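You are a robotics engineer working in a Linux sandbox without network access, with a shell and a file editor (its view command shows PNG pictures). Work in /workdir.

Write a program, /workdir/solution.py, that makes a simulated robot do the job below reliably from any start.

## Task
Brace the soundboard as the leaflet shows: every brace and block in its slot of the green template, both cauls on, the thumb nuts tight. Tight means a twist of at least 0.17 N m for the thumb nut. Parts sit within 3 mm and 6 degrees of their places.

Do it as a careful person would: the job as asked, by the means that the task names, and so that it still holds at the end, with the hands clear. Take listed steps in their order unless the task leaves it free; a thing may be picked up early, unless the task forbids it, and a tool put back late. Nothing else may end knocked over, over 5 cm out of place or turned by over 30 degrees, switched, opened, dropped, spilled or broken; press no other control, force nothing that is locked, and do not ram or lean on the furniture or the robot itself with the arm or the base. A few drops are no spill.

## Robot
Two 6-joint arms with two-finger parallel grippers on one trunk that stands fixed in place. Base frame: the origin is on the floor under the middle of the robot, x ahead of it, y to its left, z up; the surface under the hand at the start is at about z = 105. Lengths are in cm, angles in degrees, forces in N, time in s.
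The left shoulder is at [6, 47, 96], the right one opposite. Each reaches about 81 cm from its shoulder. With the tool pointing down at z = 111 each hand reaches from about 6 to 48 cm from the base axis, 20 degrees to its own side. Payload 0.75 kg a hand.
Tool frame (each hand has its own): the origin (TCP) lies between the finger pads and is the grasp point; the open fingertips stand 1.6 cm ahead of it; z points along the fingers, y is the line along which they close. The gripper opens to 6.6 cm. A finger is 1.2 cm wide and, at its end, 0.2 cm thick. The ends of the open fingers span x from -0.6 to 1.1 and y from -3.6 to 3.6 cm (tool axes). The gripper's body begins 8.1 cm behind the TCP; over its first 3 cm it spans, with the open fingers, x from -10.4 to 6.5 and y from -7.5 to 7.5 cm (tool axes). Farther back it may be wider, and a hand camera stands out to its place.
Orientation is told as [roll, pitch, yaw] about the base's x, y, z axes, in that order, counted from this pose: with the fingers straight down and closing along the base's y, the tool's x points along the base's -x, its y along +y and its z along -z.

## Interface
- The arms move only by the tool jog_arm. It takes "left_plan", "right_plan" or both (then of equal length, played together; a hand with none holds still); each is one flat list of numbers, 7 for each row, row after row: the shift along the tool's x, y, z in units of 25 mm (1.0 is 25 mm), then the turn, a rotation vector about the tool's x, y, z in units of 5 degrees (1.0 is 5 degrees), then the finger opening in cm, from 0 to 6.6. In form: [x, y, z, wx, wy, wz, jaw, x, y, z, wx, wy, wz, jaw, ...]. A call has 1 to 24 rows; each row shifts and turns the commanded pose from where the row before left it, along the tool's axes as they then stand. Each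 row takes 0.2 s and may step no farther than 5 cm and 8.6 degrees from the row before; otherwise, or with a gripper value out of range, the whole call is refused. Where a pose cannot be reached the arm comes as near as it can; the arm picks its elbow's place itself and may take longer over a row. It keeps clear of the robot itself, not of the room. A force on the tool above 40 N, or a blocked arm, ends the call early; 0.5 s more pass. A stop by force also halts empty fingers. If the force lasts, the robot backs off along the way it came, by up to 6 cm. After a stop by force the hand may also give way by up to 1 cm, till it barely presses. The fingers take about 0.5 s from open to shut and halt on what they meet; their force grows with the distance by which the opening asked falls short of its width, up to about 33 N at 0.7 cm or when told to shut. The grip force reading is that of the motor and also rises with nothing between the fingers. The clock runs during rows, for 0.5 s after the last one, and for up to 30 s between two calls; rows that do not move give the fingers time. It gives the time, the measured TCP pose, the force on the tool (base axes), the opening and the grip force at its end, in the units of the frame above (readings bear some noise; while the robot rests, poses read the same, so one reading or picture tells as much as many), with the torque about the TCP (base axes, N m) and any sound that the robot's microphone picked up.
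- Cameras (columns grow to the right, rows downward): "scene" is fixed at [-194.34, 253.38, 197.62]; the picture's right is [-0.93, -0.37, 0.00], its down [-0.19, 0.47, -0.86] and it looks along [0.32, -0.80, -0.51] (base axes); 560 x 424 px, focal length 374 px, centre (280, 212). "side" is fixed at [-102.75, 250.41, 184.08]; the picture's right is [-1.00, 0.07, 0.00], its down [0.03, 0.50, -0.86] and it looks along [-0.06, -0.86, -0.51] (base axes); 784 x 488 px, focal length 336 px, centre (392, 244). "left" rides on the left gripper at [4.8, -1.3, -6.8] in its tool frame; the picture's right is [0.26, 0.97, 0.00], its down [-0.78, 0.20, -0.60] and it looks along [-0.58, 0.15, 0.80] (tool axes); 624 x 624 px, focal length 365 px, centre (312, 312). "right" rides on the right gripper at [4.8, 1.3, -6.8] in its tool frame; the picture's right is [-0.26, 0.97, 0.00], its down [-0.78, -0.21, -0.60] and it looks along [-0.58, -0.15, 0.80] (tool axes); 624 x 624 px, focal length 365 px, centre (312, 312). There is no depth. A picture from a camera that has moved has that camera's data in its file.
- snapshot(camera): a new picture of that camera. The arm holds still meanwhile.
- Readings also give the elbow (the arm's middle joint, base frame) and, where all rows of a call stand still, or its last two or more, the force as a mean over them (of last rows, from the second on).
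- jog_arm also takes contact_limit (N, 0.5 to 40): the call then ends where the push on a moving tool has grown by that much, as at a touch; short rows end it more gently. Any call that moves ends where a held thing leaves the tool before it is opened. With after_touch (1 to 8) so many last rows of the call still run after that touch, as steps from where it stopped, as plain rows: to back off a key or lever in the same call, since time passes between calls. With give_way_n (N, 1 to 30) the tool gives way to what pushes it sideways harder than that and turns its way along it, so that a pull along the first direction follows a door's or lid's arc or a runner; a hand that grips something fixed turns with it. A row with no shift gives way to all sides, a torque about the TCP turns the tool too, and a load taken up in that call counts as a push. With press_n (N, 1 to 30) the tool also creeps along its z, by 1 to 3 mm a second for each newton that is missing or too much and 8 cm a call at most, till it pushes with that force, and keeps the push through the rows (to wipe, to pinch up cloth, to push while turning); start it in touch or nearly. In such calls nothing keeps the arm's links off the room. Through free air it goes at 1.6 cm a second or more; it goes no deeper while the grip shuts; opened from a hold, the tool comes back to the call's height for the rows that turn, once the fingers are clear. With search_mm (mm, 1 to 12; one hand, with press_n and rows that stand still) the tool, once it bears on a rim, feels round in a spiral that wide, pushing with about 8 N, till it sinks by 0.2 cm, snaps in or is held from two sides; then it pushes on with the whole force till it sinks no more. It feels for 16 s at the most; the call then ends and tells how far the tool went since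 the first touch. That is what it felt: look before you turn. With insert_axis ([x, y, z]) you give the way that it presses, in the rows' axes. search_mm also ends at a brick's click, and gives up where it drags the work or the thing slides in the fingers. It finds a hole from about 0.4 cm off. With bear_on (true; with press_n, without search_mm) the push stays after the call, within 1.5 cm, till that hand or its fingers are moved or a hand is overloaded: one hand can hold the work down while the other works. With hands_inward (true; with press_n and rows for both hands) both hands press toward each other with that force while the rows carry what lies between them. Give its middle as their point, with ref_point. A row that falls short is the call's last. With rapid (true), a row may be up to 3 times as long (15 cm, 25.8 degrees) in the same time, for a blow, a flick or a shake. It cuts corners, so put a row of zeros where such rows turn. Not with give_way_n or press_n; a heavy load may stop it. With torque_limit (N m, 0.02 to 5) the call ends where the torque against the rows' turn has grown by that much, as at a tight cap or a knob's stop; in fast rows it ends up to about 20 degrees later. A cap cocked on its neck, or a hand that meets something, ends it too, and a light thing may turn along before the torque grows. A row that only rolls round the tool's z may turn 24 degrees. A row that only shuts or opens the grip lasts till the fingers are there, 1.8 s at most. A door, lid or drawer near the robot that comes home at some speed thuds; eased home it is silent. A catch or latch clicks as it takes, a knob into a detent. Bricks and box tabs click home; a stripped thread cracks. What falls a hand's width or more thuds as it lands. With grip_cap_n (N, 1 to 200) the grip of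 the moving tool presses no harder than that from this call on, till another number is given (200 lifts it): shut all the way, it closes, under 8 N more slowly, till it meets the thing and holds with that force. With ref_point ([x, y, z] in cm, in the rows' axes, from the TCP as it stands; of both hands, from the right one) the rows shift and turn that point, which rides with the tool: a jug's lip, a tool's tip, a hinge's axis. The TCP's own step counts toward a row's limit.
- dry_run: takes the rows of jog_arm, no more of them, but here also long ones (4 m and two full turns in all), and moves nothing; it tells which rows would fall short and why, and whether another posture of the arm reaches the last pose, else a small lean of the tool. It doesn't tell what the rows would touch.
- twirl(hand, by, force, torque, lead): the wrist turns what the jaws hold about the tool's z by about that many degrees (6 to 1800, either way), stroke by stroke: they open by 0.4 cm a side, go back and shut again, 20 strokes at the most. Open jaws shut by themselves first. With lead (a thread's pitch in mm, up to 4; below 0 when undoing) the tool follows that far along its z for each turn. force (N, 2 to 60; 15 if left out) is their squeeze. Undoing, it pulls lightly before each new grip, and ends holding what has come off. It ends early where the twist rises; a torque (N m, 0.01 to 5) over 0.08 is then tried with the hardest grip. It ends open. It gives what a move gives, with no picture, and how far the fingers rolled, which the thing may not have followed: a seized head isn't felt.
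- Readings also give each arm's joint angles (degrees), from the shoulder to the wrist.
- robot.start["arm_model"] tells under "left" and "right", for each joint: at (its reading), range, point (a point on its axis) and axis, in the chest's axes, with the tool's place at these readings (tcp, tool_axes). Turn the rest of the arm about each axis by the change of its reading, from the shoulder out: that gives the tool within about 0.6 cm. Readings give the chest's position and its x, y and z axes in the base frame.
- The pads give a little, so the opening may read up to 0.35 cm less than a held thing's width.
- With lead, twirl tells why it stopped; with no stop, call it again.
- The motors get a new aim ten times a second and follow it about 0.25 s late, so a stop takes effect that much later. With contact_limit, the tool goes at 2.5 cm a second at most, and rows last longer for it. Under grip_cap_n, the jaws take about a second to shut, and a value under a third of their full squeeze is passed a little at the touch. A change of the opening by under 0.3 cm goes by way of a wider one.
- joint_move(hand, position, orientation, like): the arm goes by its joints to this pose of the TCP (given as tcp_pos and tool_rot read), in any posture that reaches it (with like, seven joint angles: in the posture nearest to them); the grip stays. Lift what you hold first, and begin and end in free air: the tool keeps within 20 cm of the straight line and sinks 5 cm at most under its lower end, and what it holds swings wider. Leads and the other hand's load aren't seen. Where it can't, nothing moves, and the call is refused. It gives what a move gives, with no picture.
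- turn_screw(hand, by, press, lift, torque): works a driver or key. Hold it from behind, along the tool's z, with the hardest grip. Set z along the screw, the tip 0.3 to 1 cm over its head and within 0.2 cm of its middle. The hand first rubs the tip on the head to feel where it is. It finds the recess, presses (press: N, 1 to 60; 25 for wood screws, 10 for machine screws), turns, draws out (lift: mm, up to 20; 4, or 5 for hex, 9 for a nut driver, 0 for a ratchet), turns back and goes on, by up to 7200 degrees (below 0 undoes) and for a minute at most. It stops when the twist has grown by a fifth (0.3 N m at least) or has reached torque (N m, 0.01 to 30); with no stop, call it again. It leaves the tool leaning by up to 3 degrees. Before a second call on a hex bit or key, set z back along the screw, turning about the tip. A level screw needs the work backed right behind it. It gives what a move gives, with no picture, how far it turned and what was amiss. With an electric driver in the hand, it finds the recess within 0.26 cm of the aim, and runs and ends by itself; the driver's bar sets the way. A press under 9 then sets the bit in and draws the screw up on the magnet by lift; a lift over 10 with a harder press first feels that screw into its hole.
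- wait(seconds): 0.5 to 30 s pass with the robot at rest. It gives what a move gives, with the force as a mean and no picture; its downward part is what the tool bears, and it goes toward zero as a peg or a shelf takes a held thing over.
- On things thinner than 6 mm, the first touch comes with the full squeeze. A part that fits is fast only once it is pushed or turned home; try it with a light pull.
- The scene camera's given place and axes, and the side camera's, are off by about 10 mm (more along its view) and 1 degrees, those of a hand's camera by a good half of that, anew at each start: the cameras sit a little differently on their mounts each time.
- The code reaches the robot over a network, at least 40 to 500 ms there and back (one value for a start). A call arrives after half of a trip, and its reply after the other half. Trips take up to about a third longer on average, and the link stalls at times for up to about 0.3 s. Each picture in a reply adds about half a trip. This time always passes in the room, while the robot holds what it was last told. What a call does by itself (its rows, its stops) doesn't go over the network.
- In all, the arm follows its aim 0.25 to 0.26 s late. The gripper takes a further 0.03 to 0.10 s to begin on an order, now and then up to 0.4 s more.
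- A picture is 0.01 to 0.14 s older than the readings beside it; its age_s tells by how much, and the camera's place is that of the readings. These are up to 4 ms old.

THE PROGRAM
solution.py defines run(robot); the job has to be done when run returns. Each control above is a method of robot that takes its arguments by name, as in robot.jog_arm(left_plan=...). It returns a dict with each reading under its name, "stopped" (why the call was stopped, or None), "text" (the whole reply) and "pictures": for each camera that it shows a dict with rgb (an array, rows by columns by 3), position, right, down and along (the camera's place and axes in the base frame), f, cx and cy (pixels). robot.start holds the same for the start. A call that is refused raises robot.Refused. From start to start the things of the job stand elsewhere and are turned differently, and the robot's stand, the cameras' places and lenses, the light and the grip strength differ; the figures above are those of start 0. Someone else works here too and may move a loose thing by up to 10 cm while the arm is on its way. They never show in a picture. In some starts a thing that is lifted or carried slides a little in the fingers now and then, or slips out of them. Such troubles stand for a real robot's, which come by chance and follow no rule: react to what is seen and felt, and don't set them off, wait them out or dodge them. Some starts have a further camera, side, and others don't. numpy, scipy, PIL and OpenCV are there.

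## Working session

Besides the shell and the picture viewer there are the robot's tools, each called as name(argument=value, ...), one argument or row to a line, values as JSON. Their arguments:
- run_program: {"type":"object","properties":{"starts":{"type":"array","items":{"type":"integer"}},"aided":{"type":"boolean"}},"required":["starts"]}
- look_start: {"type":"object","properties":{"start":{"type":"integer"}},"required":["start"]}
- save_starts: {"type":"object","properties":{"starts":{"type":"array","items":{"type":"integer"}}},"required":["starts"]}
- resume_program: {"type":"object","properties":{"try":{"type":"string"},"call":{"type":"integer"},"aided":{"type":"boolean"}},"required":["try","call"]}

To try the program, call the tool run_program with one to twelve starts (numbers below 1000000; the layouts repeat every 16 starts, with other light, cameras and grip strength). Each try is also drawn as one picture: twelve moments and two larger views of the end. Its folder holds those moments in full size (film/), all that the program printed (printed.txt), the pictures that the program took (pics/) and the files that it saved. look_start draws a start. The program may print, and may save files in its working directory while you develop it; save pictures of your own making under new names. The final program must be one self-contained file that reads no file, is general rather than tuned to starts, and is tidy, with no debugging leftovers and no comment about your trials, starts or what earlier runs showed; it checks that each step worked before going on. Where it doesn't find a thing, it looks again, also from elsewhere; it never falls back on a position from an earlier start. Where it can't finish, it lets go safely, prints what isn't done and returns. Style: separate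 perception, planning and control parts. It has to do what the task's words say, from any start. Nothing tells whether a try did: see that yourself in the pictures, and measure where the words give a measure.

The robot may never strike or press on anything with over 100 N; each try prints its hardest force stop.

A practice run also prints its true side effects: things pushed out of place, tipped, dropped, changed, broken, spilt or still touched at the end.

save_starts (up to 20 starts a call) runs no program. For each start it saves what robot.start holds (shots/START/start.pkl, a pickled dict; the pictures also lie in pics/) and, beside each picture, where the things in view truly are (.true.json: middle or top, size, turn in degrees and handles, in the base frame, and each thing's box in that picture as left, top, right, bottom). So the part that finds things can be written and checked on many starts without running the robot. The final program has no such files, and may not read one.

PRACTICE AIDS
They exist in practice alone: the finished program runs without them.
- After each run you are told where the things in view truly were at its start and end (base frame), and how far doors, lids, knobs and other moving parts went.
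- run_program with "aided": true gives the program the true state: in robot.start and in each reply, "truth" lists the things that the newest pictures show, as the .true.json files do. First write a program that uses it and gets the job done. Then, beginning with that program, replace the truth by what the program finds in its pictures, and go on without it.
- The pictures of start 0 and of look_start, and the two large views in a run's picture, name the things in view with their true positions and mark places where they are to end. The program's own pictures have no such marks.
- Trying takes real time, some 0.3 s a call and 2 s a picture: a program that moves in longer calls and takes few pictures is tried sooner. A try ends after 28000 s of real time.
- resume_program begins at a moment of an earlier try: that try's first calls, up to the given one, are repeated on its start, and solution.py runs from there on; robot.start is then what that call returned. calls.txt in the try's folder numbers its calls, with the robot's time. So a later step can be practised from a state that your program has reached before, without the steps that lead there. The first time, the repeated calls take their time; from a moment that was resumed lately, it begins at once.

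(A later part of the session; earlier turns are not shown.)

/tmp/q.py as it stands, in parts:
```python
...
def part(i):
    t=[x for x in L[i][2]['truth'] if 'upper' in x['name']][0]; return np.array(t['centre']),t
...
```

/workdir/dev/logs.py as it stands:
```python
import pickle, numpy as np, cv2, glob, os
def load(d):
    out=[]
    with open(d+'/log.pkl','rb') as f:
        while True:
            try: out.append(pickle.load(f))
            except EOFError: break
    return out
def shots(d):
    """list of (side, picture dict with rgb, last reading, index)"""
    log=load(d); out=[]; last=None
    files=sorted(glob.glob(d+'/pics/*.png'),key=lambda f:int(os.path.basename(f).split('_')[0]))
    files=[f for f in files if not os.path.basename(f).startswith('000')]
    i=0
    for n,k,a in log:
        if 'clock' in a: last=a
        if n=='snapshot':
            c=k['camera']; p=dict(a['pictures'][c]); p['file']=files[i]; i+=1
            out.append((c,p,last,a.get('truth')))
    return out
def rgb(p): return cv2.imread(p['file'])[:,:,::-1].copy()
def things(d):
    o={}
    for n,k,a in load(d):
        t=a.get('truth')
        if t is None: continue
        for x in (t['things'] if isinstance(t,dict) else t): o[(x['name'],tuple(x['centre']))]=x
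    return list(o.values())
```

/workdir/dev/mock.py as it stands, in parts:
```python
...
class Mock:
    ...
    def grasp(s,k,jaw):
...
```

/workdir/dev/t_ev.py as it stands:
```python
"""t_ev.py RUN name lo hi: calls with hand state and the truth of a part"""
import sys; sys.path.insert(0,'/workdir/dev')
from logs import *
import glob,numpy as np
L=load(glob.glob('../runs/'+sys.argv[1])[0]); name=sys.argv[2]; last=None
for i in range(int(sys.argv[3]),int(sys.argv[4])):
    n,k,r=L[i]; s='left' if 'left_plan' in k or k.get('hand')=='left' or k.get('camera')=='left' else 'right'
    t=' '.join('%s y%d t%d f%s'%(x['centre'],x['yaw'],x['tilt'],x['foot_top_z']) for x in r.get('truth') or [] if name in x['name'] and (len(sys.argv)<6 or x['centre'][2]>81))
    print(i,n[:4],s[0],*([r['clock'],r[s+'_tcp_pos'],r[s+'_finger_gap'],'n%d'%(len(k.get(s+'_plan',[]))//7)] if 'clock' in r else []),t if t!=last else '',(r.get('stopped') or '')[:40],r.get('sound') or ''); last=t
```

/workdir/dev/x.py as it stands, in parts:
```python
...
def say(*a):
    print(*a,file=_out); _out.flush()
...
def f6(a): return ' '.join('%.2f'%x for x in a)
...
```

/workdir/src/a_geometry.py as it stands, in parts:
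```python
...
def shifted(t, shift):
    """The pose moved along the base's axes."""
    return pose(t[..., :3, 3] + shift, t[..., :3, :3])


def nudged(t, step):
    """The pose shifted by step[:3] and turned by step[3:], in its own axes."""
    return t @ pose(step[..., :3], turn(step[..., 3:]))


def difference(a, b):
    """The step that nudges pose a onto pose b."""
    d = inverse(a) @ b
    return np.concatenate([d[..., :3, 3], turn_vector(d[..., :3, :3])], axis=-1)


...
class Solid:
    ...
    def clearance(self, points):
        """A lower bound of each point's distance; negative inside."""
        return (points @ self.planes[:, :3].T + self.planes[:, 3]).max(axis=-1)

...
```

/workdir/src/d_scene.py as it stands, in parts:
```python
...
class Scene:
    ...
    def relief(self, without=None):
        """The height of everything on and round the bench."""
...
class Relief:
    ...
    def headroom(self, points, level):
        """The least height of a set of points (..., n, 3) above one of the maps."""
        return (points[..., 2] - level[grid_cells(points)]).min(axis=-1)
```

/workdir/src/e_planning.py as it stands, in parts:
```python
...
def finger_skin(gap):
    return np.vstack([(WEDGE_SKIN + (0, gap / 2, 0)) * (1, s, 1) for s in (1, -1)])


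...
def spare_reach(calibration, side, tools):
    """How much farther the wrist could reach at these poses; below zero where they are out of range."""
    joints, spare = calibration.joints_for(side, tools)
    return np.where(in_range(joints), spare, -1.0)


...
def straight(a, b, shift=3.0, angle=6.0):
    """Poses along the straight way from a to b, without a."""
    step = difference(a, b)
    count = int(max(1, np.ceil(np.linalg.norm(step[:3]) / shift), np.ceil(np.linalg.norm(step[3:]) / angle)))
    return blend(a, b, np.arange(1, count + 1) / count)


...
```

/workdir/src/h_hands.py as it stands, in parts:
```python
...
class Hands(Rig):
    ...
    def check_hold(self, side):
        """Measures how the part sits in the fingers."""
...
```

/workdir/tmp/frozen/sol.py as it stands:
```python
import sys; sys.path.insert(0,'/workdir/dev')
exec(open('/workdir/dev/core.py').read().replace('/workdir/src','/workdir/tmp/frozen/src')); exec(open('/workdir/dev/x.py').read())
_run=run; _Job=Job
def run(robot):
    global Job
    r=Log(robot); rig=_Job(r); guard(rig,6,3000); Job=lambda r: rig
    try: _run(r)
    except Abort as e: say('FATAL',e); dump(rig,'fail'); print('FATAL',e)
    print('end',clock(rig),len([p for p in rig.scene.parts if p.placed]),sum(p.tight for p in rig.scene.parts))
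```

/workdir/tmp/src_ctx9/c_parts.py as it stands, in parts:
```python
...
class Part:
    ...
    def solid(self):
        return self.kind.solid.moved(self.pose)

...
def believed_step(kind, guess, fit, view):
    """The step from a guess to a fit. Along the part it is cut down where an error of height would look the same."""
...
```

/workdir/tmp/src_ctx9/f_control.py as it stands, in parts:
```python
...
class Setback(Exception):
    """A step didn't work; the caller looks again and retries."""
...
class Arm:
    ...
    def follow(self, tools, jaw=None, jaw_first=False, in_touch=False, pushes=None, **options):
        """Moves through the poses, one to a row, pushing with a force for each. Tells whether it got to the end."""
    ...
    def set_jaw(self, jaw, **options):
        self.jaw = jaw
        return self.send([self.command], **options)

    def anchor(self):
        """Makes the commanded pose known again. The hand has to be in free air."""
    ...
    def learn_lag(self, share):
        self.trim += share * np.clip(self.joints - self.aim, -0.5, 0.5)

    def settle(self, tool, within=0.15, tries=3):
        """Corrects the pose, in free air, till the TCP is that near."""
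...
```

```bash
cd /workdir/dev; for n in 518 643 736; do sed -n "$((n-7)),$((n+14))p" ../runs/037_start67/notes.txt | grep -v "board \|pic " | cut -c1-150; echo; done; python t_ev.py '037*65' 'finger' 304 313 x | cut -c1-150; grep -h "  hold" ../runs/03[4-7]*/notes.txt | python -c "
import sys,re,numpy as np
R=[]
for l in sys.stdin:
    v=[float(x) for x in re.findall(r'-?\d+\.\d+',l)]
    if len(v)<14 or max(map(abs,v[7:10]))>.35 or max(map(abs,v[10:13]))>2.5 or max(v[6],v[13])<.55: print(l.rstrip())
    R.append(v)
print(len(R))"
```

```text
 berth 15 None
 carry thumb nut 41.99 -57.09 80.70 r(u0 l0) t 1033.7
  track ('-0.02 0.03 0.00', '0.01 0.02 0.00', '0.34')
SETBACK Lost("the thumb nut isn't where it was") 1036.2 
DUMP s1 call 508 clock 1036.2
 carry thumb nut 41.99 -57.07 80.70 r(u0 l0) t 1046.7
  track ('-0.05 -0.00 0.00', '0.01 0.01 0.00', '0.48')
  pick miss 0.07 -0.11 0.00 gap 2.4 after 0.08 -0.09 0.06
  hold [0.19 0.08 0.24 -0.16 0.47 0.00 | 0.65] [0.20 0.09 0.26 -0.17 0.62 -0.00 | 0.74]
   hover -0.00 -0.02 -0.10

  track ('0.12 -0.05 0.00', '0.01 0.01 0.00', '0.88')
 carry thumb nut 68.84 -58.64 80.70 r(u-0 l25) t 1389.7
  track ('-0.09 0.08 0.00', '0.01 0.01 0.00', '0.46')
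  pick miss -0.09 -0.02 -0.07 gap 2.44 after 0.03 -0.01 -0.12
STOP right stopped in row 18 (right hand): the held thing left the tool; the commanded pose is now the measured one
SETBACK Setback('stopped in row 18 (right hand): the held thing left the tool; the commanded pose is now the measured one') 1404.3 
DUMP s2 call 671 clock 1404.3
  track ('0.05 0.01 0.00', '0.01 0.01 0.00', '0.88')
 carry thumb nut 69.44 -37.86 80.70 r(u-0 l25) t 1410.7
  track ('-0.06 -0.03 0.00', '0.01 0.01 0.00', '0.65')
  pick miss -0.05 -0.03 -0.07 gap 2.34 after -0.11 -0.06 0.03
  hold [0.11 0.05 0.15 -0.04 0.47 -0.00 | 0.88] [0.13 0.06 0.16 0.13 0.55 0.00 | 0.88]

  track ('-0.13 0.05 0.00', '0.01 0.02 0.00', '0.92')
 carry thumb nut 74.97 -52.29 80.70 r(u-0 l35) t 1682.5
  track ('-0.14 0.05 0.00', '0.01 0.01 0.00', '0.43')
SETBACK Lost("the thumb nut isn't where it was") 1685.0 
DUMP s3 call 782 clock 1685.0
  track ('-0.04 0.03 0.00', '0.01 0.02 0.00', '0.93')
 carry thumb nut 74.99 -52.35 80.70 r(u-0 l35) t 1696.2
  track ('-0.08 -0.07 0.00', '0.01 0.01 0.00', '0.46')
  pick miss -0.00 0.08 -0.09 gap 2.36 after -0.06 -0.05 -0.04
  hold [-0.10 -0.03 -0.06 0.15 -0.08 0.00 | 0.29] [0.39 0.20 0.34 0.40 0.73 -0.00 | 0.83]

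304 snap r [66.1, 5.1, 82.9] y135 t0 f[82.3, 83.6] [47.6, 10.1, 83.3] y-105 t0 f[82.7, 84.0]  
305 jog_ r 517.2 [47.76, 9.19, 87.4] 2.03 n4   
306 snap r [47.6, 10.1, 83.3] y-105 t0 f[82.7, 84.0]  
307 jog_ r 518.5 [47.73, 9.18, 86.83] 2.03 n1   
308 jog_ r 519.5 [47.66, 9.11, 85.24] 2.03 n2   
309 jog_ r 520.4 [47.56, 9.31, 85.26] 2.03 n1   
310 jog_ r 521.3 [47.37, 9.19, 84.6] 2.03 n1   
311 jog_ r 522.1 [47.44, 9.23, 84.62] 2.03 n1   
312 jog_ r 523.2 [47.71, 9.44, 87.42] 2.03 n2   
  hold [-0.02 -0.03 0.12 0.27 -0.42 -0.04 | 0.48] [0.35 -0.05 -0.11 -0.39 -4.23 -0.21 | 0.98]
  hold [-0.03 -0.05 -0.01 -0.32 -0.77 0.34 | 0.95] [-0.09 0.02 -0.23 -0.23 -2.64 -0.16 | 0.91]
  hold [-0.09 -0.02 0.08 0.20 -0.09 0.07 | 0.84] [-0.26 -0.07 0.44 0.74 1.18 0.29 | 0.98]
  hold [-0.07 -0.01 0.05 0.04 -0.12 -0.15 | 0.84] [-0.25 -0.08 0.48 0.39 1.48 0.14 | 0.97]
  hold [0.09 0.01 0.00 0.01 -2.92 -0.05 | 0.79] [0.04 -0.00 0.05 -0.13 -3.79 -0.15 | 0.95]
  hold [0.10 0.00 0.10 0.03 0.18 0.01 | 0.78] [0.47 0.07 0.54 -0.49 -1.32 0.29 | 0.98]
  hold [-0.00 0.01 0.06 0.03 -0.54 0.41 | 0.91] [-0.24 0.01 0.04 -0.10 -4.00 0.34 | 0.83]
  hold [-0.27 0.03 0.00 -0.18 -0.19 0.28 | 0.98] [-0.39 0.03 0.01 -0.10 -0.34 0.32 | 0.96]
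  hold [0.23 -0.02 0.08 0.31 0.03 -0.04 | 0.95] [0.53 -0.02 0.11 0.54 0.30 0.06 | 0.93]
  hold [-0.06 -0.02 0.08 0.26 0.36 0.10 | 0.81] [0.08 0.01 -0.14 0.84 -5.44 0.10 | 0.48]
  hold [0.14 0.02 -0.06 -0.04 -0.57 -0.03 | 0.91] [0.29 -0.01 -0.10 -0.00 -3.39 -0.18 | 1.00]
  hold [0.08 0.03 -0.02 0.02 -0.15 -0.09 | 0.81] [0.25 -0.03 -0.25 0.12 -2.78 0.28 | 0.90]
  hold [0.03 0.01 -0.04 -0.03 -0.20 -0.01 | 0.71] [0.10 0.03 -0.04 0.13 -3.56 -0.40 | 0.95]
  hold [-0.22 -0.02 0.09 -0.16 -0.22 -0.27 | 0.93] [-0.47 -0.01 0.11 -0.04 -0.39 -0.22 | 0.94]
  hold [0.03 -0.02 0.07 -0.17 -0.39 0.29 | 0.91] [0.46 -0.01 0.05 0.02 -0.18 0.38 | 0.85]
  hold [-0.20 -0.05 0.32 0.28 0.68 0.08 | 0.97] [-0.37 -0.04 0.37 0.50 0.58 0.06 | 0.96]
  hold [-0.06 -0.04 0.10 0.11 -0.37 0.20 | 0.94] [0.11 -0.00 -0.22 -0.07 -5.87 0.01 | 0.74]
  hold [0.09 -0.01 0.06 0.01 0.16 0.05 | 0.57] [-0.13 0.00 -0.45 0.15 1.49 -1.07 | 0.60]
  hold [-0.02 0.05 0.00 -0.04 0.01 -0.18 | 0.38] [0.05 -0.03 0.63 0.26 4.43 -0.05 | 0.42]
  hold [0.12 -0.04 0.18 0.09 0.38 -0.11 | 0.78] [0.01 -0.01 0.01 0.09 2.87 0.25 | 0.73]
  hold [-0.09 -0.01 0.08 -0.09 -0.19 0.00 | 0.86] [-0.66 -0.02 0.08 -0.34 -0.22 -0.01 | 0.84]
  hold [-0.06 0.01 0.04 0.15 -0.12 0.18 | 0.69] [-0.21 -0.01 0.01 0.60 3.15 0.20 | 0.97]
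  hold [0.12 -0.02 0.03 -0.00 -0.16 0.05 | 0.95] [0.13 -0.01 0.13 -0.09 -3.08 0.02 | 1.00]
  hold [-0.03 0.10 -0.04 0.04 0.08 -0.19 | 0.64] [0.01 0.06 0.08 0.13 -3.20 -0.98 | 0.93]
  hold [0.07 -0.02 -0.01 0.26 0.32 -0.41 | 0.74] [-0.01 0.03 -0.31 0.46 -6.99 -0.92 | 0.53]
  hold [-0.03 0.00 -0.01 0.18 -0.01 -0.33 | 0.92] [0.01 0.03 -0.11 0.40 -3.16 -1.36 | 0.90]
  hold [-0.06 0.00 0.00 -0.04 0.01 -0.21 | 0.93] [-0.03 0.04 -0.12 -0.02 -3.80 -1.23 | 0.87]
  hold [-0.14 -0.06 0.35 0.37 0.69 0.12 | 0.97] [-0.26 -0.06 0.40 0.65 0.67 0.11 | 0.99]
  hold [-0.03 -0.01 0.06 -0.07 -0.01 0.10 | 0.80] [-0.34 -0.07 0.44 -0.05 1.26 0.32 | 0.95]
  hold [-0.09 0.03 -0.01 0.06 0.52 0.14 | 0.82] [0.18 0.05 0.02 0.00 3.02 0.31 | 0.80]
  hold [-0.10 -0.00 -0.05 0.01 -0.18 -0.00 | 0.42] [-0.43 -0.03 -0.22 0.12 3.30 0.07 | 0.75]
  hold [0.06 0.00 -0.03 0.04 -0.60 -0.45 | 0.62] [0.13 -0.00 0.03 0.18 -5.26 -0.15 | 0.97]
  hold [0.07 -0.01 0.06 -0.08 0.21 -0.12 | 0.82] [-0.06 0.04 -0.14 -0.54 3.34 0.32 | 0.79]
  hold [0.03 0.00 -0.01 0.03 -0.63 -0.13 | 0.96] [0.13 -0.02 -0.13 0.14 -3.07 0.15 | 0.92]
  hold [-0.35 0.02 0.12 -0.36 -0.33 -0.15 | 0.97] [-0.47 0.01 0.12 -0.56 -0.46 -0.10 | 0.96]
  hold [0.29 -0.02 0.15 0.46 0.34 0.14 | 0.89] [0.89 -0.03 0.17 0.77 0.63 0.24 | 0.96]
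  hold [0.02 0.02 0.06 -0.10 0.49 -0.12 | 0.83] [0.02 -0.02 0.17 -0.57 2.61 0.48 | 0.93]
  hold [0.10 0.19 -0.01 -0.04 -0.19 -0.16 | 0.45] [-0.00 0.68 0.27 0.92 -0.04 -0.59 | 0.81]
  hold [-0.10 -0.03 -0.06 0.15 -0.08 0.00 | 0.29] [0.39 0.20 0.34 0.40 0.73 -0.00 | 0.83]
  hold [-0.19 -0.07 -0.00 0.04 -1.06 0.51 | 0.82] [0.03 -0.00 -0.18 -0.18 -3.17 -0.09 | 0.97]
  hold [0.25 -0.00 -0.12 0.04 -0.68 0.19 | 0.53] [0.26 0.02 -0.45 -0.65 -2.87 0.02 | 0.89]
  hold [0.03 0.04 0.04 -0.09 0.25 -0.01 | 0.46] [0.20 0.01 0.29 0.34 -3.11 -0.43 | 0.79]
  hold None [-0.01 -0.35 0.73 1.54 0.05 0.31 | 0.88]
  hold [-0.00 -0.03 -0.02 0.07 -0.30 -0.42 | 0.45] [0.44 -0.01 -0.18 0.96 2.41 -0.30 | 0.95]
  hold [0.00 -0.01 0.04 0.02 -0.24 0.30 | 0.16] [0.33 0.01 0.14 -0.24 -7.61 0.02 | 0.13]
225
```

```bash
cd /workdir; dev/edit.sh <<'E'
rep('e','''    The points (tool axes) are those of the hand and of what it holds.
    """''','''    The points (tool axes) are those of the hand and of what it holds. The arm sinks more promptly than it swings,
    so the steeper the way across, the more room it needs.
    """''')
rep('e','''        if relief.headroom(swept, relief.roomy).min() < 1.2 or spare_reach(calibration, side, across[1:]).min() < 0:
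            continue
        if any(solid.clearance(swept[::3, ::4]).min() < 2.0 for solid in others):
            continue
        steps = difference(across[:-1], across[1:])
        effort = np.maximum(np.linalg.norm(steps[:, :3], axis=1) / 3.6, np.linalg.norm(steps[:, 3:], axis=1) / 6.8)
        effort = np.concatenate([[0], np.cumsum(effort)])
''','''        steps = difference(across[:-1], across[1:])
        effort = np.maximum(np.linalg.norm(steps[:, :3], axis=1) / 3.6, np.linalg.norm(steps[:, 3:], axis=1) / 6.8)
        effort = np.concatenate([[0], np.cumsum(effort)])
        early = np.interp(effort + 1.2 * (effort[-1] > 1.5), effort, floor) - floor
        swept[..., 2] += np.minimum(early, 0)[:, None]
        if relief.headroom(swept, relief.roomy).min() < 1.2 or spare_reach(calibration, side, across[1:]).min() < 0:
            continue
        if any(solid.clearance(swept[::3, ::4]).min() < 2.0 for solid in others):
            continue
''')
rep('e','''        fall = list(straight(ends[1], goal)) if ends[1][2, 3] > goal[2, 3] else []''','''        fall = [ends[1], *straight(ends[1], goal)] if ends[1][2, 3] > goal[2, 3] else []''')
rep('g','''            raise Setback(arm.stopped)
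        arm.anchor()
        if load:
            load.part.pose = arm.tool @ load.hold
''','''            raise Setback(arm.stopped)
        if load and (abs(arm.gap - gap) > 0.3 or np.linalg.norm(difference(arm.tool, goal)[:3]) > 2.5):
            raise Setback(f"the {load.part.kind.name} has caught on something")
        arm.anchor()
        if load:
            load.part.pose = arm.tool @ load.hold
''')
rep('g','''        arm, load = self.arms[side], self.loads[side]
        points = np.vstack([finger_skin(arm.gap)[::3], finger_skin(arm.gap if jaw is None else jaw)[::3], BODY_SKIN]''','''        arm, load, gap = self.arms[side], self.loads[side], self.arms[side].gap
        points = np.vstack([finger_skin(gap)[::3], finger_skin(gap if jaw is None else jaw)[::3], BODY_SKIN]''')
rep('d','''        if not fit or fit.agreement < 0.45:
            return False
        part.pose = nudged''','''        if not fit or fit.agreement < (0.3 if kind is NUT else 0.45):
            return False
        part.pose = nudged''')
cut('h','''        arm.settle(shifted(tool, rise * 0.7), 0.25, 1)''','''        return tool

    def steady''','''        arm.settle(shifted(tool, rise * 0.7), 0.25, 1)
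        for tries in (2, 1, 1, 3):
            arm.follow([shifted(tool, rise * 0.7)] * (tries != 2) + list(straight(shifted(tool, rise * 0.7), tool, 0.8)))
            arm.settle(tool, 0.15 if tries == 2 else 0.25, tries)
            say('  pick miss', f6(difference(tool, arm.tool)[:3]))
            if np.linalg.norm(difference(tool, arm.tool)[:3]) < 0.38:
                break
            arm.learn_lag(0.3)
        else:
            raise Setback(f"the fingers don't get down round the {part.kind.name}")
        arm.set_jaw(0.0)
        say('  gap', arm.gap, 'after', f6(difference(tool, arm.tool)[:3]))
        if not -0.4 < arm.gap - grasp.width < 0.15:
            raise Setback(f"the fingers missed the {part.kind.name}")
''')
rep('h','''        """Measures how the part sits in the fingers."""''','''        """Measures how the part sits in the fingers. Tells whether it is seen about where it should be."""''')
rep('h','''            load.hold = nudged(load.hold, believed_step(kind, guess, fit, view))
''','''            load.hold = nudged(load.hold, believed_step(kind, guess, fit, view))
        return bool(fit) and fit.agreement > 0.25
''')
rep('h','''            self.check_hold(side)
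            goal = self.scene.board @ place''','''            if not self.check_hold(side):
                raise Setback(f"the {kind.name} has shifted in the fingers")
            goal = self.scene.board @ place''')
E
sed -n '/def shut_on/,/def steady/p' src/h_hands.py; sed -n 80,120p dev/x.py; cat dev/sol_cross.py; cat dev/rv.py; sed -n 82,200p dev/mock.py
```

```text
ok
    def shut_on(self, side, part, grasp):
        """Lowers the open fingers round a part and shuts them. Gives the pose at which the tool was aimed."""
        arm = self.arms[side]
        rise = UP * (part.kind.size[2] - carry(grasp.tool, (PAD_X, 0, TIP_Z))[2] + 1.8)
        self.travel(side, shifted(part.pose @ grasp.tool, rise), grasp.opening)
        view = self.look(side)
        if not part.placed and not self.scene.track(view, part) and part.on_bench:
            raise Lost(part)
        tool = part.pose @ grasp.tool
        arm.settle(shifted(tool, rise * 0.7), 0.25, 1)
        for tries in (2, 1, 1, 3):
            arm.follow([shifted(tool, rise * 0.7)] * (tries != 2) + list(straight(shifted(tool, rise * 0.7), tool, 0.8)))
            arm.settle(tool, 0.15 if tries == 2 else 0.25, tries)
            say('  pick miss', f6(difference(tool, arm.tool)[:3]))
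            if np.linalg.norm(difference(tool, arm.tool)[:3]) < 0.38:
                break
            arm.learn_lag(0.3)
        else:
            raise Setback(f"the fingers don't get down round the {part.kind.name}")
        arm.set_jaw(0.0)
        say('  gap', arm.gap, 'after', f6(difference(tool, arm.tool)[:3]))
        if not -0.4 < arm.gap - grasp.width < 0.15:
            raise Setback(f"the fingers missed the {part.kind.name}")
        return tool

    def steady(self, side, part, helped):
    b=[x for x in _things(rig) if 'board' in x['name']]
    return b and (b[0]['centre'],b[0]['yaw'],b[0]['foot_top_z'][0])
def live(rig,part):
    T=rig.arms['left'].robot.truth; l=[x for x in rig.loads.values() if x and x.part is part]
    c=carry([rig.arms[s].tool@x.hold for s,x in rig.loads.items() if x and x.part is part][0],(0,0,part.kind.size[2]/2)) if l else part.centre
    t=[x for x in _things(rig) if part.kind.name in x['name']]
    t=min(t,key=lambda x:np.linalg.norm(np.array(x['centre'])-c),default=None)
    return t and np.linalg.norm(np.array(t['centre'])-c)<4 and 'T %.1f/%d'%(t['foot_top_z'][0],t['tilt'])
def full(rig,name):
    t=[x for x in _things(rig) if name in x['name']]
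    return t and '%s y%d t%d %s'%(t[0]['centre'],t[0]['yaw'],t[0]['tilt'],t[0]['foot_top_z'])
def seen(rig,side,goal):
    l=rig.loads[side]; v=rig.look(side); k=l.part.kind; g=v.tool@l.hold
    f=search_part(k,g,v,IN_PADS,(.5,.4,4),sunk=True); f=fit_part(k,f,[v],(),range(6),np.array([.3,.04,.15,.4,2,.3]),sunk=True)
    return f and f6(difference(goal,f.pose))+' a%.2f'%f.agreement
class Abort(Exception): pass
def guard(rig,setbacks,limit):
    rec=rig.recover; n=[0]; look=rig.look
    def r(t):
        n[0]+=1; dump(rig,'s%d'%n[0])
        if n[0]>setbacks: raise Abort('too many setbacks')
        return rec(t)
    def l(side):
        if clock(rig)>limit: raise Abort('clock')
        v=look(side); say('  pic',ncalls(rig)); return v
    rig.recover=r; rig.look=l
import sys; sys.path.insert(0,'/workdir/dev')
exec(open('/workdir/dev/core.py').read()); exec(open('/workdir/dev/x.py').read())
def run(robot):
    r=Log(robot); rig=Job(r); guard(rig,2,600)
    try:
        rig.take_stock(); rig.attempt(rig.draw_board); dump(rig,'drawn')
        for n in (0,1): rig.fill(n); dump(rig,'p%d'%n)
    except Abort as e: say('FATAL',e); print('FATAL',e)
    print('end',clock(rig),len([p for p in rig.scene.parts if p.placed]))
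"""views of a finished run, located with a dumped calibration"""
from off import *
from mont import *
import pickle,glob,os
_c=os.getcwd(); os.chdir('/workdir/tmp'); exec(open('/workdir/dev/x.py').read()); os.chdir(_c)
def run_views(d,pk,which=None):
    sc=Scene(); restore_scene(sc,pickle.load(open(d+'/'+pk+'.pkl','rb')))
    files=sorted(glob.glob(d+'/pics/*.png'),key=lambda f:int(os.path.basename(f).split('_')[0])); snaps=[]; last=None
    for n,k,a in load(d):
        if 'clock' in a: last=a
        if n=='snapshot': snaps.append((k['camera'],dict(a['pictures'][k['camera']]),last))
    V=[]
    for i,((side,p,last),f) in enumerate(zip(snaps,files[-len(snaps):])):
        if which is not None and i not in which and i-len(snaps) not in which: continue
        p['file']=f; v=mkview(side,p,last); sc.locate(v); v.file=f; V.append(v)
    return sc,V
def draw(v,kind,at,im=None,col=(255,0,0),k=1,**kw):
    im=cv2.resize(v.rgb[:,:,::-1],None,fx=k,fy=k,interpolation=cv2.INTER_CUBIC) if im is None else im
    pts=part_edges(v,kind,at,**kw)[0]
    for q in v.project(carry(at,pts)): cv2.circle(im,tuple(np.round(q*k-.5).astype(int)),1,col,-1)
    return im
def crop(im,c,h,k=1):
    x,y=np.round(np.array(c)*k).astype(int); h=int(h*k); im=cv2.copyMakeBorder(im,h,h,h,h,0); x=np.clip(x,0,im.shape[1]-2*h); y=np.clip(y,0,im.shape[0]-2*h)
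    return im[y:y+2*h,x:x+2*h]
import off as _o; _o.say=lambda *a:print(*a); _o.f6=f6
def call_view(d,c,pk=None):
    """the view taken at call c (as in 'pic c'), with the scene of the dump before it"""
    N=open(d+'/notes.txt').read().split('\n'); k=sum(n=='snapshot' for n,_,_ in load(d)[:c+1])-1
    dumps=[(int(l.split()[3]),l.split()[1]) for l in N if l.startswith('DUMP')]
    sc,V=run_views(d,pk or ([n for t,n in dumps if t<=c] or [dumps[0][1]])[-1],[k]); return sc,V[0]
            for p in s.parts:
                if p.pose[2,3]>81.5: p.pose=shifted(p.pose,d)
        elif h and h[0]=='nut':
            p=h[1]; p.angle-=turn_vector(T[:3,:3]@old[:3,:3].T)[2]; s.tz[k]=max(0,p.angle-2180)*.02
            p.pose=shifted(s.board@PLACES[p.slot][1],UP*.53*max(0,1-p.angle/2180))
            if s.tz[k]>o.get('torque_limit',9): stop='torque'
        s.tool[k]=T
        if not s.held[k]:
            if jaw<s.gap[k]-.1: s.grasp(k,jaw)
            else: s.gap[k]=jaw
        return stop,text
    def drop(s,p,gently):
        z,n=s.support(p,p.pose); p.slot=n if gently else None
        if p.slot is None: p.pose=laid_flat(p.pose,z)
        else: G=s.board@PLACES[n][1]; p.pose=shifted(G if G[:3,0]@p.pose[:3,0]>0 else G@HALF_TURN,UP*(z-G[2,3]))
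    def grasp(s,k,jaw):
        T=s.tool[k]; line=carry(T,np.c_[np.full(41,PAD_X),np.linspace(-1,1,41)*s.gap[k]/2,np.full(41,1.3)]); s.gap[k]=jaw
        for p in s.parts:
            if p.kind.solid.moved(p.pose).clearance(line).min()<0:
                y=np.abs(T[:3,1]@p.pose[:3,0])>.8 and p.kind.family=='block'; s.gap[k]=p.kind.size[0 if y else 1]-.12
                if p.slot is not None and p.kind is NUT: s.held[k]=('nut',p)
                elif p.slot is not None and (p.kind is CAUL or p.kind.notch and sum(q.slot is not None for q in s.parts)>2): s.held[k]=('board',)
                else:
                    H=inverse(T)@p.pose; ax=0 if y else 1
                    if p.kind is not NUT:
                        v=H[:3,ax]*np.sign(H[1,ax]); c=carry(inverse(H),(PAD_X,0,1.3)); c[ax]=0
                        H=pose((PAD_X,0,1.3),turn(np.degrees(np.arcsin(np.linalg.norm(np.cross(v,(0,1,0)))))*unit(np.cross(v,(0,1,0))))@H[:3,:3])@pose(-c)
                    s.picks+=1; p.z0=p.pose[2,3]; s.held[k]=('part',p,H,p.pose[:2,3].copy())
                return
        if min(x.moved(s.board).clearance(line).min() for x in STUD_SOLIDS)<0: s.gap[k]=1.48; s.held[k]=('board',)
    def jog_arm(s,left_plan=None,right_plan=None,**o):
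        k='left' if left_plan else 'right'; R=np.reshape(left_plan or right_plan,(-1,7)); m=3 if o.get('rapid') else 1; text=''
        if len(R)>24 or (np.linalg.norm(R[:,:3],axis=1)>2*m).any() or (np.linalg.norm(R[:,3:6],axis=1)*5>8.6*m).any() or (R[:,6]<0).any() or (R[:,6]>6.6).any() or not np.isfinite(R).all(): raise Refused('bad rows')
        for r in R:
            s.t+=.2; stop,t=s.go(k,nudged(s.cmd[k],r[:6]*np.repeat([2.5,5],3)),r[6],o); text+=t
            if stop: break
            tip=carry(s.tool[k],(0,0,1.6))
            if 'move%d'%s.picks in s.troubles and not s.held[k] and tip[2]<86:
                for p in [p for p in s.parts if p.pose[2,3]<81 and np.linalg.norm(p.pose[:3,3]-tip)<6][:1]:
                    for _ in range(99):
                        P=shifted(p.pose,rot(2,s.rng.uniform(0,360))[:,0]*s.rng.uniform(4,10)); pts=carry(P,PART_SKIN[p.kind])
                        if (carry(inverse(s.home),pts)[:,0]>-20).all() and min(x.clearance(pts).min() for x in [BOARD_SOLID.moved(s.board)]+[q.kind.solid.moved(q.pose) for q in s.parts if q is not p])>1: p.pose=P; s.troubles.remove('move%d'%s.picks); break
        s.t+=.8; return s.reply(stop,text)
    def joint_move(s,hand,position,orientation,like):
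        s.go(hand,read_pose(position,orientation),0 if s.held[hand] else s.gap[hand],{}); s.t+=1; return s.reply()
    def snapshot(s,camera):
        C=s.tool[camera]@camera_mount(camera); e=C[:3,3]; N=624; f=365.
        u,v=np.meshgrid(np.arange(N,dtype='f4')+.5,np.arange(N,dtype='f4')+.5); D=np.dstack([(u-312)/f,(v-312)/f,u*0+1])@C[:3,:3].T.astype('f4')
        def at(z,B):
            t=(z-e[2])/np.minimum(D[...,2],-1e-3); return (e[:2]-B[:2,3]+D[...,:2]*t[...,None])@B[:2,:2]
        im=np.zeros((N,N,3),'u1')+np.uint8((120,120,125)); P=at(80,s.home); im[(abs(P[...,0]-8.7)<30)&(abs(P[...,1]+.5)<62.5)]=(155,108,66)
        def put(z,col,test): im[test(at(z,s.board))]=col
        def tex(P): I=np.clip((P+25)*40,0,1999).astype(int); return TEX[I[...,0],I[...,1]]
        for z,c in((80.5,(70,50,35)),(81.2,(70,50,35)),(82,(120,86,64))): put(z,c,lambda P:(abs(P[...,0])<16.8)&(abs(P[...,1]+.5)<22.5))
        put(82.35,(200,188,172),lambda P:tex(P)>=2)
        for z in(82.35,82.5): put(z,(48,98,80),lambda P:tex(P)%2==1)
        put(82.7,(58,118,96),lambda P:tex(P)%2==1)
        B=[(x.moved(s.board),(190,190,195),0) for x in STUD_SOLIDS]
        for p in s.parts:
            k=p.kind; lo=.35*(p.slot is not None and p.slot<13 and not any(h and h[0]=='part' and h[1] is p for h in s.held.values())); c=k.solid.corners.copy(); c[:,2]=np.maximum(c[:,2],lo)
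            if k.family in('brace','caul'): c[c[:,2]>.5,2]-=.1
            B.append((Solid(c).moved(p.pose),COL[k.family],p))
        B.sort(key=lambda b:(round(b[0].corners[:,2].min()*1.2),-np.linalg.norm(b[0].corners.mean(0)-e)))
        B+=[(x.moved(s.tool[camera]),(30,30,33),0) for sh in(FINGER_WEDGE,FINGER_ROOT) for x in finger_solids(s.gap[camera],sh)]
        def poly(c,col):
            L=(c-e)@C[:3,:3]; d=L[:,2]-.8; F,K=L[d>0],L[d<=0]
            if len(F):
                L=np.vstack([F,(F[:,None]+(d[d>0,None]/(d[d>0,None]-d[d<=0]))[...,None]*(K-F[:,None])).reshape(-1,3)])
                cv2.fillConvexPoly(im,cv2.convexHull(np.round((312+f*L[:,:2]/L[:,2:]-.5)*16).astype('i4')),[float(x) for x in col],8,4)
        for S,col,p in B:
            for n,c in faces(S):
                if n@(e-c[0])>0: poly(c,np.array(col)*(.66+.34*n[2]+.06*n[0]))
            if p:
                k=p.kind; h=k.size[2]-.1*(k is not NUT); ring=cylinder(1,0,1).corners[::2]
                for x,r in {NUT:[(0,.32)],CAUL:[(13.8,.4),(-13.8,.4)]}.get(k,[]): poly(carry(p.pose,ring*r+(x,0,h)),(45,32,28))
                if k is LOWER_CROSS: poly(carry(p.pose,np.array([(k.notch+a,b,h) for a in(-.48,.48) for b in(-.45,.45)])),(140,120,105))
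                if k is UPPER_CROSS: y=.45*np.sign(carry(inverse(p.pose),e)[1]); poly(carry(p.pose,np.array([(k.notch+a,y,b) for a in(-.48,.48) for b in(0,.8)])),(80,60,50))
        im=np.clip(cv2.GaussianBlur(im.astype('f4'),(0,0),.8)+s.rng.normal(0,1,im.shape),0,255).astype('u1'); s.t+=.3; cv2.imwrite('last.png',im[:,:,::-1])
        return dict(text='',truth=s.truth(),pictures={camera:dict(rgb=im,position=e.tolist(),right=C[:3,0].tolist(),down=C[:3,1].tolist(),along=C[:3,2].tolist(),f=f,cx=312,cy=312)})
if __name__=='__main__':
    lay=int(sys.argv[1]); d='/workdir/tmp/mock%d'%lay; os.system('rm -rf %s; mkdir -p %s'%(d,d)); os.chdir(d); m=Mock(lay,sys.argv[2:]); t=time.time()
    try: runpy.run_path(os.environ.get('SOL','/workdir/solution.py'))['run'](m)
    finally: print('mock',lay,'%.0fs real'%(time.time()-t),'clock %.0f'%m.t,'unplaced',[p.kind.name for p in m.parts if p.slot is None],'nuts',[round(p.angle) for p in m.parts if p.kind is NUT],'board',(m.board-m.home)[:2,3].round(1),m.troubles)
```

```bash
cd /workdir && wc -l src/*.py && ls dev && ls runs | tail -12
```

```text
   354 src/a_geometry.py
   387 src/b_vision.py
   371 src/c_parts.py
   269 src/d_scene.py
   449 src/e_planning.py
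   158 src/f_control.py
   202 src/g_rig.py
   335 src/h_hands.py
   296 src/i_job.py
  2821 total
__pycache__
_e.py
ba0.pkl
ba0.py
ba0.txt
build.py
core.py
e1.py
e2.py
ed.py
edit.sh
err0.py
err1.py
explib.py
fing0.py
geo1.py
geo2.py
kin.py
layouts.pkl
layouts.py
lint.py
logs.py
mo.pkl
mock.py
mockall.sh
mont.py
off.py
ortho.py
plt.py
rv.py
seats.py
sol_cross.py
sol_full.py
t_all.py
t_bn.py
t_bn2.py
t_board.py
t_bt.py
t_cal.py
t_dbg.py
t_drag.py
t_ends.py
t_env.py
t_ev.py
t_fm.py
t_goal.py
t_hand.py
t_hold.py
t_hov.py
t_hz.py
t_k.py
t_lag.py
t_log.py
t_miss.py
t_nut.py
t_pl.py
t_plan.py
t_prof.py
t_shape.py
t_smoke.py
t_sp.py
t_spot.py
t_steady.py
t_stiff.py
t_str.py
t_tilt.py
t_tip.py
t_tr.py
t_why.py
t_x.py
t_y.py
t_z.py
taps.sh
x.py
035_start65
035_start66
035_start68
035_start75
036_start65
036_start69
036_start72
036_start75
037_start65
037_start67
037_start70
037_start72
```

```bash
cd /workdir && cat dev/sol_full.py && cat dev/mockall.sh && cat dev/core.py | head -80
```

```text
import sys; sys.path.insert(0,'/workdir/dev')
exec(open('/workdir/dev/core.py').read()); exec(open('/workdir/dev/x.py').read())
_run=run; _Job=Job
def run(robot):
    global Job
    r=Log(robot); rig=_Job(r); guard(rig,6,3000); Job=lambda r: rig
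    try: _run(r)
    except Abort as e: say('FATAL',e); dump(rig,'fail'); print('FATAL',e)
    print('end',clock(rig),len([p for p in rig.scene.parts if p.placed]),sum(p.tight for p in rig.scene.parts))
#!/bin/bash
# background mock of many layouts with a frozen copy of the sources
cd /workdir; rm -rf tmp/frozen; mkdir -p tmp/frozen; cp -r src tmp/frozen/src
sed "s#exec(open('/workdir/dev/core.py').read())#exec(open('/workdir/dev/core.py').read().replace('/workdir/src','/workdir/tmp/frozen/src'))#" dev/sol_full.py > tmp/frozen/sol.py
: > tmp/mockall.txt
for a in "$@"; do SOL=/workdir/tmp/frozen/sol.py OMP_NUM_THREADS=1 nice -n 19 timeout 1500 python dev/mock.py $a 2>&1 | tail -2 | cut -c1-260 >> tmp/mockall.txt; done
import glob as _g
for _f in sorted(_g.glob('/workdir/src/*.py')): exec(compile(open(_f).read(),_f,'exec'))
np.set_printoptions(precision=2,suppress=True,linewidth=170)
```

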